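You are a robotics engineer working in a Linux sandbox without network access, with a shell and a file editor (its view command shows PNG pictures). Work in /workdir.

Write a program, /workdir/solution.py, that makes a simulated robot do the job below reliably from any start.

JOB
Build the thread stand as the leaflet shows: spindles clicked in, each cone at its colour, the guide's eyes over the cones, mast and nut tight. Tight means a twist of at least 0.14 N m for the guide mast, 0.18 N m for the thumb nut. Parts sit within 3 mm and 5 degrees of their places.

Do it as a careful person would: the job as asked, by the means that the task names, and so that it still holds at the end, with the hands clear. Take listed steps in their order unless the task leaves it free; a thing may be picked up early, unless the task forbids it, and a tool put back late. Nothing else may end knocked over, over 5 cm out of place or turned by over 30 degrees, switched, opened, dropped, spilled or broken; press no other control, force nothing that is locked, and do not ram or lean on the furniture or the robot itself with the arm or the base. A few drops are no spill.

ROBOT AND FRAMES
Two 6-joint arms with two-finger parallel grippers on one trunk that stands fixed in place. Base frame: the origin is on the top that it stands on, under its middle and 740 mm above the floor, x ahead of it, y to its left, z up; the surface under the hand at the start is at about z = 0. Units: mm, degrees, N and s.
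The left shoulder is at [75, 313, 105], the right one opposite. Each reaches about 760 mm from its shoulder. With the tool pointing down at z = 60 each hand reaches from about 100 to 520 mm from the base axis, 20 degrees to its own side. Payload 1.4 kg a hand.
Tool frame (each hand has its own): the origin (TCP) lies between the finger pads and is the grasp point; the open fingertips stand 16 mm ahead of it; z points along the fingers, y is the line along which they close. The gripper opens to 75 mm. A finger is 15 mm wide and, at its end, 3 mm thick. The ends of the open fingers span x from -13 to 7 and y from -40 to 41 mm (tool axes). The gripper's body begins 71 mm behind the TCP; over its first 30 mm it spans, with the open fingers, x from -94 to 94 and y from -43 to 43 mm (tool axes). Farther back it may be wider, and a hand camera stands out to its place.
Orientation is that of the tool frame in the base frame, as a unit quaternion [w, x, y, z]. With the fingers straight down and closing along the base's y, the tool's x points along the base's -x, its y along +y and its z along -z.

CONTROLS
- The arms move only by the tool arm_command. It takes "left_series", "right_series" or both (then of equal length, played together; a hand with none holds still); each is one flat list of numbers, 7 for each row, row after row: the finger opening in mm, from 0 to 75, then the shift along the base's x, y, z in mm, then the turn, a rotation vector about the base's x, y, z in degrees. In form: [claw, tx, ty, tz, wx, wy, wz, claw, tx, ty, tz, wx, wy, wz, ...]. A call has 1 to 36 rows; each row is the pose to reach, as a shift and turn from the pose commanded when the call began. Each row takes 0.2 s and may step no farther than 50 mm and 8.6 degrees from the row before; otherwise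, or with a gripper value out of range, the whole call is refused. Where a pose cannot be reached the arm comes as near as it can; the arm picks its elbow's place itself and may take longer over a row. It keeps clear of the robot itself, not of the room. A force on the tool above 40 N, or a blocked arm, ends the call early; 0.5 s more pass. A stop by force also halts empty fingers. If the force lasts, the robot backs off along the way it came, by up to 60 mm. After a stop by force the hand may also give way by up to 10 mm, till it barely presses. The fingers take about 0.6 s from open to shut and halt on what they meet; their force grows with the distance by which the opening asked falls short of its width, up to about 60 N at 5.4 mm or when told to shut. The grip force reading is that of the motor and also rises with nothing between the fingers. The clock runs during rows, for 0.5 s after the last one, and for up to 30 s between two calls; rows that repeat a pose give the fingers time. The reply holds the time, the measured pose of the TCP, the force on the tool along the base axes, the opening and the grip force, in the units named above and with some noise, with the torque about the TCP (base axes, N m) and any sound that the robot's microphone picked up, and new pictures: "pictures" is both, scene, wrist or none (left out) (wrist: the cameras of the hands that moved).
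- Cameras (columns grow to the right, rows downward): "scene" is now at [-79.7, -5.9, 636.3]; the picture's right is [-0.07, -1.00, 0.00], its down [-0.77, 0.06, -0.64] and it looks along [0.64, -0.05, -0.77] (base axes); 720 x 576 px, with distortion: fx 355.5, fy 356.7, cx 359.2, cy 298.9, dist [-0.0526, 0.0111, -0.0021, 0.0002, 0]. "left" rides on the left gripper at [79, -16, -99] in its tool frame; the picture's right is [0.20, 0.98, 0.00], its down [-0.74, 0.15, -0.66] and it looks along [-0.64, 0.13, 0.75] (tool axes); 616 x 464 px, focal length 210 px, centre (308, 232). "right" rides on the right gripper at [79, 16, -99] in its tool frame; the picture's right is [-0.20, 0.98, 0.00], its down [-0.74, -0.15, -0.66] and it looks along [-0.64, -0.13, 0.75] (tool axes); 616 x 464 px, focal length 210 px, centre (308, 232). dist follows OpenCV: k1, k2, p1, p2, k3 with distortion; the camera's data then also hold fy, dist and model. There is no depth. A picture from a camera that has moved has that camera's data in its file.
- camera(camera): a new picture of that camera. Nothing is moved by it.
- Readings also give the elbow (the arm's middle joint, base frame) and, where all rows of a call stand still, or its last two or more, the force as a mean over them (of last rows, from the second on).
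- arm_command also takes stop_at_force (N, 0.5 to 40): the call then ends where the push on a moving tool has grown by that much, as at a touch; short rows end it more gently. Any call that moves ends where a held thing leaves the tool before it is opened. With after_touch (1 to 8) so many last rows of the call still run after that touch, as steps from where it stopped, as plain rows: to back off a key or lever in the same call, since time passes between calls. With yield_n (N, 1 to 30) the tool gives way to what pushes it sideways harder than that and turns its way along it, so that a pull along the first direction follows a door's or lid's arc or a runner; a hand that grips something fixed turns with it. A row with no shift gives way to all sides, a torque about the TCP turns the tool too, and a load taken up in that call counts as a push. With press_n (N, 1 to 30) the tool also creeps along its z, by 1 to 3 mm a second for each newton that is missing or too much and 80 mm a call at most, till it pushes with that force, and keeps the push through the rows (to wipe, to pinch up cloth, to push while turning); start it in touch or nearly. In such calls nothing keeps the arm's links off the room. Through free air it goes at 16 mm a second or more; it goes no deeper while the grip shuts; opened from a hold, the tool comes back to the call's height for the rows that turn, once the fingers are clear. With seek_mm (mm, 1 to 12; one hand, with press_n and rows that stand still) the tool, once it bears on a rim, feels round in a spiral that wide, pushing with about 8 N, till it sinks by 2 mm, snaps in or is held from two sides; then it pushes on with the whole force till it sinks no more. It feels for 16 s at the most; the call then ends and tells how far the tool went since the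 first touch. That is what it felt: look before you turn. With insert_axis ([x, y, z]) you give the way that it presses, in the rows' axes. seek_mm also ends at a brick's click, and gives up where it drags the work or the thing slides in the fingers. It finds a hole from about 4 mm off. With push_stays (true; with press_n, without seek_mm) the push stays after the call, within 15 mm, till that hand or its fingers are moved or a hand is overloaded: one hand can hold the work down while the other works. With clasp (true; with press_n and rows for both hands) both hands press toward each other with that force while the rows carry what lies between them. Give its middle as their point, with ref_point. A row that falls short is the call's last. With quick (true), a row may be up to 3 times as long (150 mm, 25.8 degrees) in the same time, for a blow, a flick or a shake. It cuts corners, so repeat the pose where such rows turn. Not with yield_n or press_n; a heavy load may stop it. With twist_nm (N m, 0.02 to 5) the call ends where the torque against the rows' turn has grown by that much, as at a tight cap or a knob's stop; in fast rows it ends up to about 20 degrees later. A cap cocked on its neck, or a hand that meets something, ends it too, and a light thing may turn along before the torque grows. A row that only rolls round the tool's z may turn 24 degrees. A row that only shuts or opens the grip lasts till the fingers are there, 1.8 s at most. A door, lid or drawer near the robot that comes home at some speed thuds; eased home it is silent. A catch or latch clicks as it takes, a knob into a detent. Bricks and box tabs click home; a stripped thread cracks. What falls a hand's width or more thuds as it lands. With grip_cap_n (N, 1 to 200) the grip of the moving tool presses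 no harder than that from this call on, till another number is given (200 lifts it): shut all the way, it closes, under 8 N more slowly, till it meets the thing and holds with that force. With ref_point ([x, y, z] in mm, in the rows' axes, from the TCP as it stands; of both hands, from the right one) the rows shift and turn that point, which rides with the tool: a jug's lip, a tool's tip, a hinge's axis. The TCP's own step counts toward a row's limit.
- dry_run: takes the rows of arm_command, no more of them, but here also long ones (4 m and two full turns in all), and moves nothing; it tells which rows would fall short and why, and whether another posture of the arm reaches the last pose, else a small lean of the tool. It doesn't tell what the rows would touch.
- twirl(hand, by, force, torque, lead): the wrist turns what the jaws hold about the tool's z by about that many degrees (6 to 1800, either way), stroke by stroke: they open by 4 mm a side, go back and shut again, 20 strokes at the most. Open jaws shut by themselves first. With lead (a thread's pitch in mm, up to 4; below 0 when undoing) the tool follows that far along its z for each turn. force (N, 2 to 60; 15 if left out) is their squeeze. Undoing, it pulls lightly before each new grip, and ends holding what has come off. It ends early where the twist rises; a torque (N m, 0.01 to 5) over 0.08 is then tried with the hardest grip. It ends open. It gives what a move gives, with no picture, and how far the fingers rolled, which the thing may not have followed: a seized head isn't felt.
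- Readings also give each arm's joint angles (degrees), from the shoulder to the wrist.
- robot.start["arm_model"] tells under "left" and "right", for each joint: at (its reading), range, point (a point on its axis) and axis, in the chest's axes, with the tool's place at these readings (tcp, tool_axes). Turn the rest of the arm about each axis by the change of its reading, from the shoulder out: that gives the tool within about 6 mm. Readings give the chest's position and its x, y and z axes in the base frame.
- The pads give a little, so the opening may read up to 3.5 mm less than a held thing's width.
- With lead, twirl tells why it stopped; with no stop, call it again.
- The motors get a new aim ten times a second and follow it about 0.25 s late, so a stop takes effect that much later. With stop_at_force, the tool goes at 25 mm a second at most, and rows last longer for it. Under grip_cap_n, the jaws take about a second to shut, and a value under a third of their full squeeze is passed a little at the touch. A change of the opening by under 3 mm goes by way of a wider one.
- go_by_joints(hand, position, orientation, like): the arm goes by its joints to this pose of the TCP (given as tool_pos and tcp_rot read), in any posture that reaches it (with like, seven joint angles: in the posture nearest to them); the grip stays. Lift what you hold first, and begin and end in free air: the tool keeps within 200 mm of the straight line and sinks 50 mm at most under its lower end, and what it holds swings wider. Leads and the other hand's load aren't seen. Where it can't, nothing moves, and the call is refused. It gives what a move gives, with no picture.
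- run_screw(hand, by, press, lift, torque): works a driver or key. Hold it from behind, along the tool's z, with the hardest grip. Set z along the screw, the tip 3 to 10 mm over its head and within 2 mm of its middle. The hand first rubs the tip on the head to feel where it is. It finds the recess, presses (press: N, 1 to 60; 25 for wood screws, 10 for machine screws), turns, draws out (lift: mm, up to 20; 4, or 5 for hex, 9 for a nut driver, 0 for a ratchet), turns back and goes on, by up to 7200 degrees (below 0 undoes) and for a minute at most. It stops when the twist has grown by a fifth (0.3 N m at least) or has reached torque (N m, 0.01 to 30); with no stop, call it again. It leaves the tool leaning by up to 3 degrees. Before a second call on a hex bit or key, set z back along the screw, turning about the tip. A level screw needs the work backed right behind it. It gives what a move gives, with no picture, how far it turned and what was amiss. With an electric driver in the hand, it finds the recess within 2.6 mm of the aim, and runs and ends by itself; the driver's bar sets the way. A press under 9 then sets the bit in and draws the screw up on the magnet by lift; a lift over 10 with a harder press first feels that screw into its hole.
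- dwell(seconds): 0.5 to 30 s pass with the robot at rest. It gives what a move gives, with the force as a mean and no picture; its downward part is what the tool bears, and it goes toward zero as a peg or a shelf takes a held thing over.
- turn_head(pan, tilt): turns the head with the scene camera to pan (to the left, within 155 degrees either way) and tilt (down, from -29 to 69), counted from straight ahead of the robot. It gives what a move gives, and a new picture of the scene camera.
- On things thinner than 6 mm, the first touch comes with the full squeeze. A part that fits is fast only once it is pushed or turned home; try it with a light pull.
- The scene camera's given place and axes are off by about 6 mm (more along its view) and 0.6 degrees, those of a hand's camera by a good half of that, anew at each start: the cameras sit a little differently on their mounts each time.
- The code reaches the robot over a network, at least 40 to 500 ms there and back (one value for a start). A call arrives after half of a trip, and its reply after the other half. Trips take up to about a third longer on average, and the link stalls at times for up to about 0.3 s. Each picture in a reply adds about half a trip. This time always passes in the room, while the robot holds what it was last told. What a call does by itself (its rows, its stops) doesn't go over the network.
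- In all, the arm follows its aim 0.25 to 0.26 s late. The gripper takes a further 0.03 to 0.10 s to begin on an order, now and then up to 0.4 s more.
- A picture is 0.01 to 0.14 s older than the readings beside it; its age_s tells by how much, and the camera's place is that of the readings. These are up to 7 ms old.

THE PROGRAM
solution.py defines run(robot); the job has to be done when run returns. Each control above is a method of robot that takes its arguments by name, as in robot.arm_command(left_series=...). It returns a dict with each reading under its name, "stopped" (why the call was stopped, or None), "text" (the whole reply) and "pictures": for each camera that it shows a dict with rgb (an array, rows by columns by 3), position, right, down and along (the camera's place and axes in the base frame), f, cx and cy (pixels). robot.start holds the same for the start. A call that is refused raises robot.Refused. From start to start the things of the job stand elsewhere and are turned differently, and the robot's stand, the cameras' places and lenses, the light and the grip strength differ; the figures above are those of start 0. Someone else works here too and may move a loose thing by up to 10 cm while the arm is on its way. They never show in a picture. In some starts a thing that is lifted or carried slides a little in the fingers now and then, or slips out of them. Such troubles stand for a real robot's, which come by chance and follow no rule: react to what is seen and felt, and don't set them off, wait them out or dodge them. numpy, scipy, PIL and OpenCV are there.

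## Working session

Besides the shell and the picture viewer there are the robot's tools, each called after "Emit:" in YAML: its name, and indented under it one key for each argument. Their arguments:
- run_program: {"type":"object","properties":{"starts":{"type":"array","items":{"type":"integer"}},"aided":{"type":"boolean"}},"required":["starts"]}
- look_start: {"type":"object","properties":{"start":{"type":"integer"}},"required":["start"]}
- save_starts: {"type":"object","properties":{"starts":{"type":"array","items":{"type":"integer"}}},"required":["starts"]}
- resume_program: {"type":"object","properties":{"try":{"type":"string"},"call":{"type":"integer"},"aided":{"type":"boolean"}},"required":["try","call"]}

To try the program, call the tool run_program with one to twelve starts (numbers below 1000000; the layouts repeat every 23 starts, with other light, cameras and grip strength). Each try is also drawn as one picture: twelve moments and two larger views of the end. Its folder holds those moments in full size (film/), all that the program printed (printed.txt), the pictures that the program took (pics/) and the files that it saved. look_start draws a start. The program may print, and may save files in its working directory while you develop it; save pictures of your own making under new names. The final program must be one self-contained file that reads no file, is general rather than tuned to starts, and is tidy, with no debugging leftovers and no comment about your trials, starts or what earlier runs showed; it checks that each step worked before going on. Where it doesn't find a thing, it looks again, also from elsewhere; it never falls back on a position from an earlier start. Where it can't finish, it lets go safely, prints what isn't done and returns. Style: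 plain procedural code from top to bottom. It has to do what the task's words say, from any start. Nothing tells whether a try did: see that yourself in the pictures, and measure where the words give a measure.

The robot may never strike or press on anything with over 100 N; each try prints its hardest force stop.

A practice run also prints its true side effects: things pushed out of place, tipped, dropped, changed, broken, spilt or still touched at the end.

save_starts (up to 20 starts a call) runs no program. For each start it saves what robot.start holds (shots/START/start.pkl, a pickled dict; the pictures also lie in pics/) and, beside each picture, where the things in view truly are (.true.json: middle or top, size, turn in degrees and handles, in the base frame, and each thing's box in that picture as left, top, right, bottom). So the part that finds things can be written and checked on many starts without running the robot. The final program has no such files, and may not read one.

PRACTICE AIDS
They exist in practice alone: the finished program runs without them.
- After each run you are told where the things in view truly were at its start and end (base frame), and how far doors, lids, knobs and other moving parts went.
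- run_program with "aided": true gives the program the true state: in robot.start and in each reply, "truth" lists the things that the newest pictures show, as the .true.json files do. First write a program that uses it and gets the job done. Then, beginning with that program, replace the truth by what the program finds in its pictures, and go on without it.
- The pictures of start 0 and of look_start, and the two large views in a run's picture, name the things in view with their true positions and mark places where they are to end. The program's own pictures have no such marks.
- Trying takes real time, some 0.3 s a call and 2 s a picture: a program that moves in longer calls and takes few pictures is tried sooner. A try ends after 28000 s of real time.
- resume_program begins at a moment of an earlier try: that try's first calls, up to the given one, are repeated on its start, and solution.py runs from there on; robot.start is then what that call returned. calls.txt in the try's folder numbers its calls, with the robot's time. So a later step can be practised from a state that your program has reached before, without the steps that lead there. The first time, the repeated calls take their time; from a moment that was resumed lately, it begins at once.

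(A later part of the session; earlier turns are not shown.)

View /workdir/v/a.jpg

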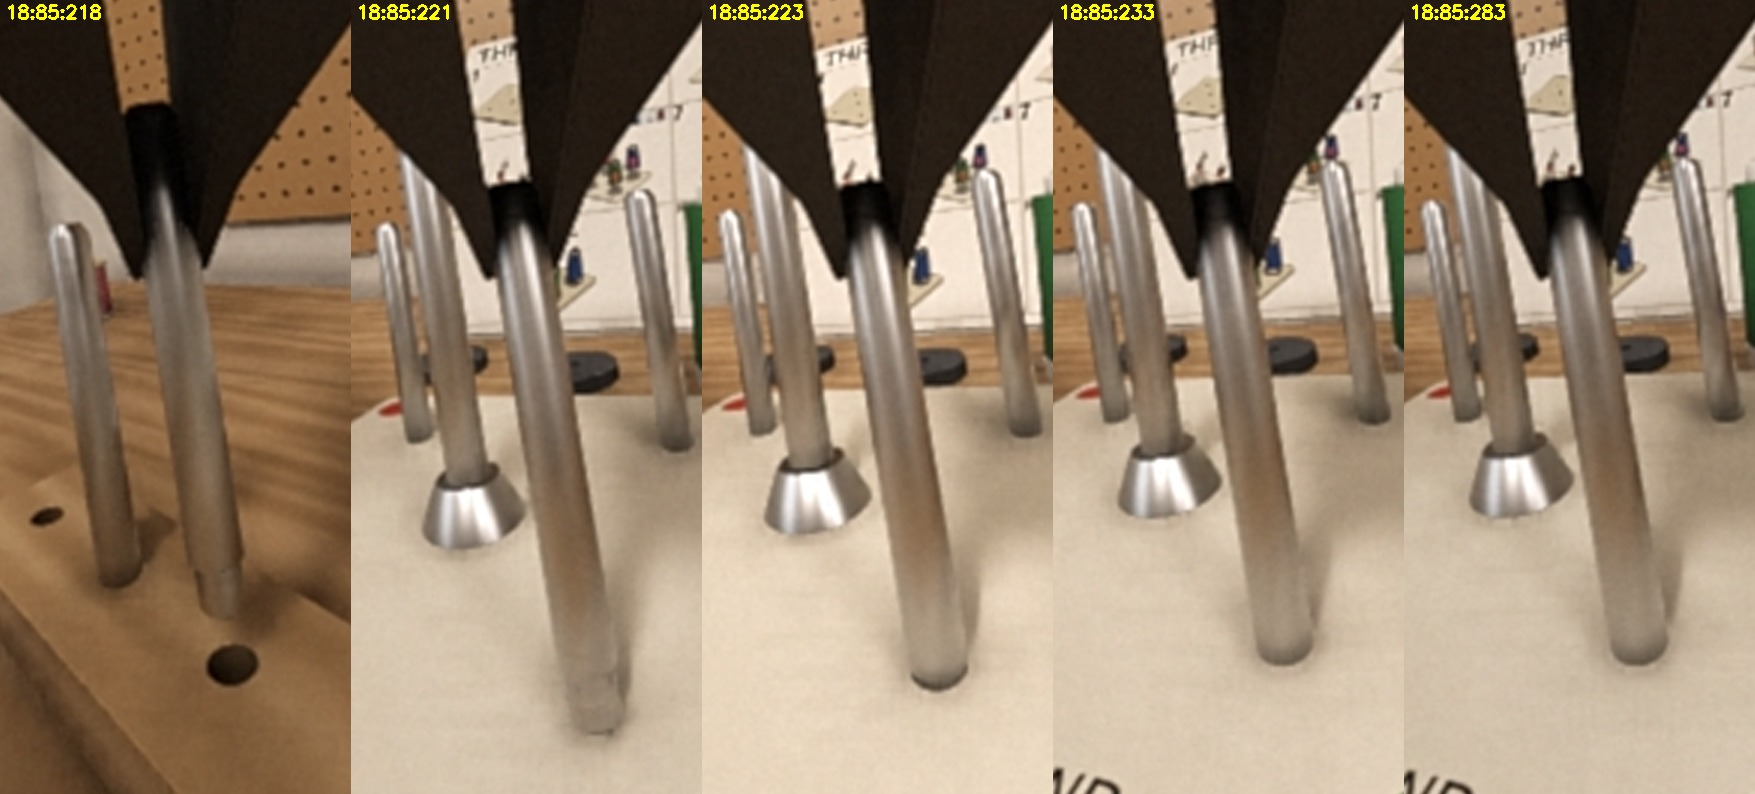

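```bash
cd /workdir; ls; wc -l src/*.py; cat src/p1*.py src/p2*.py
```

```text
__pycache__
dev
pics
runs
shots
solution.py
src
src017
start0
v
   249 src/p1_model.py
   202 src/p2_belief.py
   388 src/p3_vision.py
   213 src/p4_search.py
   296 src/p5_motion.py
   133 src/p6_looking.py
   167 src/p7_planning.py
   372 src/p8_handling.py
   166 src/p9_job.py
  2186 total
"""Builds the thread stand: mast, spindles, felt pads, adapters, cones, guide and thumb nut.

Every part is a known solid whose outline is fitted in the pictures. One Kalman filter holds the
places of the parts together with the errors of the arms and cameras, so each look also calibrates.
Lengths are in mm and angles in radians unless a name says otherwise.
"""
import cv2
import numpy as np
from scipy.spatial.transform import Rotation

# ------------------------------------------------------------------ geometry

DEG = np.pi / 180
UP = np.array([0.0, 0.0, 1.0])
norm = np.linalg.norm


def rot_x(angle):
    c, s = np.cos(angle), np.sin(angle)
    return np.array([[1, 0, 0], [0, c, -s], [0, s, c]])


def rot_y(angle):
    c, s = np.cos(angle), np.sin(angle)
    return np.array([[c, 0, s], [0, 1, 0], [-s, 0, c]])


def rot_z(angle):
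    c, s = np.cos(angle), np.sin(angle)
    return np.array([[c, -s, 0], [s, c, 0], [0, 0, 1]])


def turn(vector):
    return cv2.Rodrigues(np.array(vector, float))[0]


def turn_vector(matrix):
    return Rotation.from_matrix(matrix).as_rotvec()


def chain(outer, inner):
    """A pose is (position, rotation matrix); this puts inner into the frame that holds outer."""
    return outer[0] + outer[1] @ inner[0], outer[1] @ inner[1]


def invert(pose):
    return -pose[0] @ pose[1], pose[1].T


def raised(pose, height):
    return pose[0] + height * UP, pose[1]


def wrap(angle, period=2 * np.pi):
    return (angle + period / 2) % period - period / 2


def heading(matrix):
    return np.arctan2(matrix[1, 0], matrix[0, 0])


def lean(pose):
    return np.arccos(np.clip(pose[1][2, 2], -1, 1))


def ramp(value, low, high):
    return np.clip((value - low) / (high - low), 0, 1)


# ------------------------------------------------------------------ the arms

SIDE = {"left": 1.0, "right": -1.0}
OTHER = {"left": "right", "right": "left"}
SHOULDER = {hand: np.array([60.0, 300 * side, 105.0]) for hand, side in SIDE.items()}
UPPER_ARM = np.array([0.0, 0.0, 264.0])
FOREARM = np.array([-60.0, 0.0, 245.0])
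WRIST = np.array([0.0, 0.0, 74.0])
TOOL = np.array([43.9, 0.0, 166.3])
JOINT_LOW = np.array([-145, -85, 26, -88, -88, -118]) * DEG
JOINT_HIGH = np.array([145, 115, 172, 88, 88, 118]) * DEG
CAMERA_AXES = Rotation.from_matrix([[0.2030, -0.7386, -0.6428], [0.9792, 0.1531, 0.1333],
                                    [0.0, -0.6565, 0.7543]]).as_matrix()
MOUNT = {hand: (np.array([78.5, -16.1 * side, -99.5]),
                np.diag([1, side, 1]) @ CAMERA_AXES @ np.diag([side, 1, 1])) for hand, side in SIDE.items()}


def links(hand, joints):
    """The poses of upper arm, forearm, wrist and tool."""
    swing = rot_z(joints[0])
    upper = SHOULDER[hand] + 20 * swing[:, 0], swing @ rot_y(joints[1])
    fore = chain(upper, (UPPER_ARM, rot_y(joints[2])))
    wrist = chain(fore, (FOREARM, rot_y(joints[3])))
    palm = chain(wrist, (WRIST, rot_x(joints[4]) @ rot_z(joints[5])))
    return upper, fore, wrist, (palm[0] + palm[1] @ TOOL, palm[1])


def forward(hand, joints):
    return links(hand, joints)[3]


def inverse(hand, pose):
    """The joint angles for a tool pose; beyond the reach they lie outside the joints' ranges."""
    palm = pose[0] - pose[1] @ TOOL - SHOULDER[hand]
    swing = np.arctan2(palm[1], palm[0])
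    axes = rot_z(-swing) @ pose[1]
    pitch = np.arctan2(axes[0, 2], axes[2, 2]) % (2 * np.pi)
    out = np.hypot(palm[0], palm[1]) - 20 - WRIST[2] * np.sin(pitch)
    high = palm[2] - WRIST[2] * np.cos(pitch)
    first, second = UPPER_ARM[2], np.hypot(FOREARM[0], FOREARM[2])
    bend = np.arccos(min(max((out ** 2 + high ** 2 - first ** 2 - second ** 2) / (2 * first * second), -1), 1))
    shoulder = np.arctan2(out, high) - np.arctan2(second * np.sin(bend), first + second * np.cos(bend))
    elbow = bend + np.arctan2(-FOREARM[0], FOREARM[2])
    return np.array([swing, shoulder, elbow, pitch - shoulder - elbow,
                     -np.arcsin(min(max(axes[1, 2], -1), 1)), np.arctan2(axes[1, 0], axes[1, 1])])


def joint_margin(joints):
    return min((joints - JOINT_LOW).min(), (JOINT_HIGH - joints).min())


def weight_torques(joints):
    """Roughly what the arm's own weight puts on each joint, in N m."""
    pitch = joints[1] + joints[2] + joints[3]
    wrist = 1.9 * np.sin(pitch)
    elbow = wrist + 5.2 * np.sin(joints[1] + joints[2] - 14 * DEG)
    aside = np.sin(joints[4]) * np.cos(pitch)
    return np.array([0, elbow + 8.4 * np.sin(joints[1]), elbow, wrist, 0.2 * aside + 0.2 * np.tanh(4 * aside), 0])


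def balls_along(start, end, radius, spacing):
    count = int(norm(np.subtract(end, start)) / spacing) + 2
    return np.c_[np.linspace(start, end, count), np.full(count, radius)]


FINGER_BALLS = np.vstack([balls_along((back + r, r, z), (6.5 - r, r, z), r, 1.5 * r) for z, back, r in (
    (14, -5, 2), (10, -9, 2.2), (5, -14, 2.8), (-1, -20, 3.5), (-9, -28, 5), (-19, -40, 7), (-32, -60, 9),
    (-52, -95, 13))] + [balls_along((-84, 29, -60), (-22, 29, -60), 12, 16)])
BODY_BALLS = np.vstack([balls_along((x, -38, -80), (x, 38, -80), 11, 13) for x in (-10, -28, -46, -65, -84)]
                       + [balls_along((x, -30, -65), (x, 30, -65), 8, 12) for x in (-20, -42, -64, -86)]
                       + [balls_along((-48, 0, -105), (-44, 0, -170), 36, 25),
                          balls_along((-15, -4, -116), (75, -15, -108), 5, 9), [[85, -17, -106, 17]]])


def hand_balls(hand, gap):
    """Balls (x, y, z, radius) in the tool's frame: those of the gripper's body and camera, and those of its fingers."""
    finger = FINGER_BALLS + [0, gap / 2, 0, 0]
    return BODY_BALLS * [1, SIDE[hand], 1, 1], np.vstack([finger, finger * [1, -1, 1, 1]])


def placed(pose, balls):
    return np.c_[balls[:, :3] @ pose[1].T + pose[0], balls[:, 3]]


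LINK_BALLS = (np.vstack([balls_along((0, 0, 30), (0, 0, 200), 38, 35), [[0, 0, 225, 50], [0, 0, 264, 52]]]),
              np.vstack([balls_along((-60, 0, 40), FOREARM, 38, 35), [[-25, 0, 20, 48]]]),
              np.array([[0, 0, 0, 45], [0, 0, 45, 40], [-62, 0, 74, 42], [-50, 0, 35, 35]], float))


# ------------------------------------------------------------------ the parts

COLOURS = ("red", "blue", "green", "yellow")
CORNERS = np.array([[1, 1, 0], [1, -1, 0], [-1, -1, 0], [-1, 1, 0]], float)
PLATE_TOP = 17.0
PLATE_HALF = 104.8
HOLES = 56.0 * CORNERS
DOTS = 89.3 * CORNERS
RACK_TOP = 20.0
RACK_HALF = np.array([88.0, 22.0, RACK_TOP / 2])
RACK_HOLES = {f"spindle {k}": np.array([44.0 * k - 66, 0, 0]) for k in range(4)}
PIN = 11.0
PART_KINDS = {**{colour: colour for colour in COLOURS}, "guide": "guide",
              **{f"{kind} {k}": kind for kind in ("pad", "adapter") for k in range(4)},
              "nut": "nut", "mast": "mast", "rack": "rack", **{name: "spindle" for name in RACK_HOLES}}


def solid(colour, profile, rounding=0.0, creases=(), at=(0, 0, 0), axes=np.eye(3)):
    """A turned body. Its profile of (radius, height) runs out along the bottom, up, and in along the top.

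    A body without a colour takes up room, but is not looked for in the pictures.
    """
    return dict(colour=colour, profile=np.array(profile, float), rounding=rounding, creases=creases,
                pose=(np.array(at, float), axes))


def drum(radius, bottom, top):
    return [(0, bottom), (radius, bottom), (radius, top), (0, top)]


def washer(inner, outer, top):
    return [(inner, 0), (outer, 0), (outer, top), (inner, top), (inner, 0)]


def cone_shape(colour):
    return [solid("grey", [(0, 0), (27.6, 0), (27.2, 8), (0, 8)], 0.8),
            solid(colour, [(0, 8), (27.2, 8), (20.4, 95), (0, 95)], 1),
            solid("grey", [(0, 95), (13, 95), (11.9, 105), (8.85, 105), (8.85, 95)], 0.6, creases=(3,))]


SHAPES = {
    "plate": [solid(None, drum(4, 0, 13))] + [solid(None, drum(11, -PLATE_TOP, -2), at=at) for at in [*HOLES, *DOTS]],
    "rack": [solid(None, drum(18, -RACK_TOP, -2), at=at) for at in RACK_HOLES.values()],
    "mast": [solid("steel", [(0, 0), (17, 0), (10, 14), (7, 14), (7, 145), (14, 145), (14, 165), (2.5, 165),
                             (2.5, 191), (0, 191)], 0.8)],
    "spindle": [solid("steel", [(0, 0), (3, 0), (4.8, 2.5), (4.8, PIN), (6, PIN), (6, 103.5), (4, 106), (0, 106)], 0.5)],
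    "pad": [solid("dark", washer(6.3, 28, 10), 0.8, creases=(3,))],
    "adapter": [solid("dark", [(6.3, 0), (17.4, 0), (17.4, 8.5), (12.9, 34), (6.3, 34), (6.3, 0)], 1, creases=(4,))],
    "guide": [solid("dark", washer(3.1, 15.8, 16), 0.8, creases=(3,))]
             + [solid("light", washer(3.1, 7.9, 4), 1, at=at) for at in HOLES]
             + [solid(None, drum(2, 15, 70), at=2 * UP, axes=rot_z(angle * DEG) @ rot_y(90 * DEG))
                for angle in (45, 135, 225, 315)],
    "nut": [solid("brass", [(0, 0), (8.8, 0), (8.8, 12), (15.1, 12), (15.1, 24), (0, 24)], 1.7)],
    **{colour: cone_shape(colour) for colour in COLOURS},
}
RESTING_LEANS_DEG = {"rack": [0], "mast": [0, 91], "spindle": [90], "pad": [0], "adapter": [0, 99, 180], "guide": [0, 180],
                     "nut": [0, 62, 90, 180], **{colour: [0, 94.5] for colour in COLOURS}}


def frusta_of(shape):
    """Rows of (foot x y z, axis x y z, length, foot radius, top radius) that fill a shape."""
    rows = []
    for body in shape:
        place, axes = body["pose"]
        for (r0, z0), (r1, z1) in zip(body["profile"], body["profile"][1:]):
            if z1 > z0:
                rows.append([*(place + z0 * axes[:, 2]), *axes[:, 2], z1 - z0, r0, r1])
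    return np.array(rows)


FRUSTA = {kind: frusta_of(shape) for kind, shape in SHAPES.items()}
MIDDLE = {kind: (rows[:, 2] + rows[:, 5] * rows[:, 6]).max() / 2 * UP for kind, rows in FRUSTA.items()}


def frusta_at(kind, pose):
    rows = FRUSTA[kind]
    return np.c_[rows[:, :3] @ pose[1].T + pose[0], rows[:, 3:6] @ pose[1].T, rows[:, 6:]]


def middle_of(kind, pose):
    return pose[0] + pose[1] @ MIDDLE[kind]


def standing_on(kind, spot, axes):
    """The pose of a part so turned that has its middle over a spot and its lowest point at the spot's height."""
    rows = frusta_at(kind, (np.zeros(3), axes))
    slant = norm(rows[:, 3:5], axis=1)
    lowest = (rows[:, 2] + np.minimum(-rows[:, 7] * slant, rows[:, 5] * rows[:, 6] - rows[:, 8] * slant)).min()
    return spot - np.r_[(axes @ MIDDLE[kind])[:2], lowest], axes


# ------------------------------------------------------------------ what is believed

BELIEF = {"mean": np.zeros(0), "cov": np.zeros((0, 0)), "slots": {}}
PARTS = {}
LOST = {}
ARMS = {}
ARM_SPREAD = np.r_[np.array([1.0, 1.2, 1.5, 2.5, 3.0, 2.0]) * DEG,        # zero error of each joint
                   np.array([0, 0.04, 0.04, 0.20, 0.6, 0]) * DEG,         # its give for each N m
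                   np.array([0.06, 0.03, 0.02, 0.04, 0.06, 0.06]) * DEG,  # its play
                   2, 2, 6, np.full(3, 0.35 * DEG),                       # the camera's seat
                   3, 3, 3, np.array([1.2, 1.2, 0.1]) * DEG]              # the arm's footing
ARM_MEAN = np.r_[np.zeros(6), np.array([0, 0.06, 0.02, 0.35, 1.2, 0]) * DEG,
                 np.array([-0.13, -0.04, 0, -0.03, -0.06, -0.09]) * DEG, np.zeros(12)]
POSTURE_SPREAD = np.array([0.08, 0.1, 0.1, 0.2, 0.2, 0.15]) * DEG


def believe(name, spread, mean=0.0):
    """Starts the unknowns of this name afresh, independent of all others."""
    if name not in BELIEF["slots"]:
        BELIEF["slots"][name] = len(BELIEF["mean"]) + np.arange(len(spread))
        BELIEF["mean"] = np.pad(BELIEF["mean"], (0, len(spread)))
        BELIEF["cov"] = np.pad(BELIEF["cov"], (0, len(spread)))
    slot = BELIEF["slots"][name]
    BELIEF["mean"][slot] = mean
    BELIEF["cov"][slot] = BELIEF["cov"][:, slot] = 0
    BELIEF["cov"][slot, slot] = np.square(spread)


def doubt(name, modes, keep=1.0):
    """Widens the belief in some unknowns; each column of modes is one way in which they may have changed."""
    slot = BELIEF["slots"][name]
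    BELIEF["mean"][slot] *= keep
    BELIEF["cov"][slot] *= keep
    BELIEF["cov"][:, slot] *= keep
    BELIEF["cov"][np.ix_(slot, slot)] += modes @ modes.T


def value(name):
    return BELIEF["mean"][BELIEF["slots"][name]]


def pose_spread(sideways, height, tilt_deg, yaw_deg):
    return np.array([sideways, sideways, height, tilt_deg * DEG, tilt_deg * DEG, yaw_deg * DEG])


def about(pivot, spread):
    """The modes of a pose that may shift, and turn about a pivot that is given from its origin."""
    modes = np.eye(6)
    modes[:3, 3:] = np.cross(pivot, np.eye(3)).T
    return modes * spread


def start_belief():
    BELIEF.update(mean=np.zeros(0), cov=np.zeros((0, 0)), slots={})
    PARTS.clear()
    LOST.clear()
    believe("scene", np.r_[3.5, 3.5, 9, np.full(3, 0.45 * DEG)])
    for hand in SIDE:
        believe(hand, ARM_SPREAD, ARM_MEAN)
        believe(hand + " posture", POSTURE_SPREAD)
        ARMS[hand] = dict(joints=None, slack=np.zeros(6), gap=75.0)


def note_joints(hand, joints):
    """Takes in a new reading: the play shifts sides, and what held for the last posture fades."""
    arm = ARMS[hand]
    if arm["joints"] is not None:
        change = joints - arm["joints"]
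        arm["slack"] = np.clip(arm["slack"] + change / (0.2 * DEG), -1, 1)
        keep = np.exp(-norm(change) / (40 * DEG) - 0.05 * min(norm(change) / DEG, 1))
        doubt(hand + " posture", np.diag(POSTURE_SPREAD) * np.sqrt(1 - keep ** 2), keep)
    arm["joints"] = joints


def note_reply(reply):
    for hand, side in SIDE.items():
        if hand + "_tool_pos" in reply:
            read = np.delete(reply[hand + "_joint angles"], 2) - [0, 0, 0, 0, 90, 0]
            by_joints = forward(hand, read * [-side, 1, 1, 1, -side, -side] * DEG)[1]
            axes = Rotation.from_quat(np.roll(reply[hand + "_tcp_rot"], -1)).as_matrix()
            axes = turn(0.3 * turn_vector(by_joints @ axes.T)) @ axes
            note_joints(hand, inverse(hand, (np.array(reply[hand + "_tool_pos"], float), axes)))
            ARMS[hand].update(gap=reply[hand + "_finger_gap"], force=np.array(reply[hand + "_wrist_force"]),
                              torque=np.array(reply[hand + "_wrist_torque"]))


def joint_error(hand, joints):
    """How far the links truly stand from what the motors read."""
    errors = value(hand)
    return (errors[:6] + errors[6:12] * weight_torques(joints) + errors[12:18] * ARMS[hand]["slack"]
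            + value(hand + " posture"))


def footing(hand):
    error = value(hand)[24:]
    axes = turn(error[3:])
    return SHOULDER[hand] + error[:3] - axes @ SHOULDER[hand], axes


def pose_at(hand, joints):
    """Where the tool truly is when the motors read these angles."""
    return chain(footing(hand), forward(hand, joints + joint_error(hand, joints)))


def joints_for(hand, pose):
    """What the motors read when the tool truly is at this pose."""
    joints = inverse(hand, chain(invert(footing(hand)), pose))
    return joints - joint_error(hand, joints - joint_error(hand, joints))


def tool_pose(hand):
    return pose_at(hand, ARMS[hand]["joints"])


def arm_balls(hand, joints, gap):
    """Balls that fill the upper arm, forearm, wrist, gripper and fingers: five arrays in the base frame."""
    foot = footing(hand)
    poses = [chain(foot, pose) for pose in links(hand, joints + joint_error(hand, joints))]
    return [placed(pose, balls) for pose, balls in zip(poses + poses[3:], LINK_BALLS + hand_balls(hand, gap))]


def camera_seat(hand):
    error = value(hand)[18:24]
    return chain(MOUNT[hand], (error[:3], turn(error[3:])))


def camera_pose(view):
    name = view["camera"]
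    if name == "scene":
        return chain(view["given"], (value(name)[:3], turn(value(name)[3:])))
    return chain(pose_at(name, view["joints"]), camera_seat(name))


def set_part(name, kind, pose, spread, holder=None, pivot=0.0):
    """Puts a part at a pose in the base frame, or in the frame of the hand, plate or rack that holds it."""
    PARTS.setdefault(name, {}).update(kind=kind, pose=pose, holder=holder, misses=0, unsure=False)
    believe(name, np.zeros(6))
    doubt(name, about(pose[1] @ (pivot * UP), spread))


def forget(name):
    """The part is no longer where it was; only that place is kept, to search around it."""
    LOST[name] = middle_of(PARTS[name]["kind"], part_pose(name)) * [1, 1, 0]
    del PARTS[name]


def racked():
    """The spindles that have not left the rack."""
    return [name for name in RACK_HOLES if (PARTS[name]["holder"] == "rack" if name in PARTS else name not in LOST)]


def own_pose(name):
    (place, axes), error = PARTS[name]["pose"], value(name)
    return place + error[:3], turn(error[3:]) @ axes


def frame_of(holder):
    if holder is None:
        return np.zeros(3), np.eye(3)
    return tool_pose(holder) if holder in SIDE else part_pose(holder)


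def part_pose(name):
    return chain(frame_of(PARTS[name]["holder"]), own_pose(name))


def sensitivity(pose_of, names):
    """How a pose (shift, turn) depends on the unknowns of these parts, arms and cameras."""
    base = pose_of()
    rows = np.zeros((6, len(BELIEF["mean"])))
    names = [name for name in names if name]
    for name in set(names + [hand + " posture" for hand in names if hand in SIDE]):
        for index in BELIEF["slots"][name]:
            BELIEF["mean"][index] += 1e-4
            place, axes = pose_of()
            BELIEF["mean"][index] -= 1e-4
            change = axes @ base[1].T
            rows[:, index] = np.r_[place - base[0], change[2, 1], change[0, 2], change[1, 0]] / 1e-4
    return rows


def hand_over(name, holder):
    """From now on the part rides with this hand or the plate or, with None, stays where it is."""
    def pose_of():
        return chain(invert(frame_of(holder)), part_pose(name))
    slot = BELIEF["slots"][name]
    mapping = np.eye(len(BELIEF["mean"]))
    mapping[slot] = sensitivity(pose_of, [name, holder, PARTS[name]["holder"]])
    PARTS[name].update(pose=pose_of(), holder=holder)
    BELIEF["mean"][slot] = 0
    BELIEF["cov"] = mapping @ BELIEF["cov"] @ mapping.T


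def fuse(rows, information, pull):
    """The Kalman step for a measurement of rows @ unknowns, given in information form."""
    cross = BELIEF["cov"] @ rows.T
    gain = cross @ np.linalg.inv(np.eye(len(rows)) + information @ rows @ cross)
    BELIEF["mean"] += gain @ pull
    cov = BELIEF["cov"] - gain @ information @ cross.T
    BELIEF["cov"] = (cov + cov.T) / 2
```

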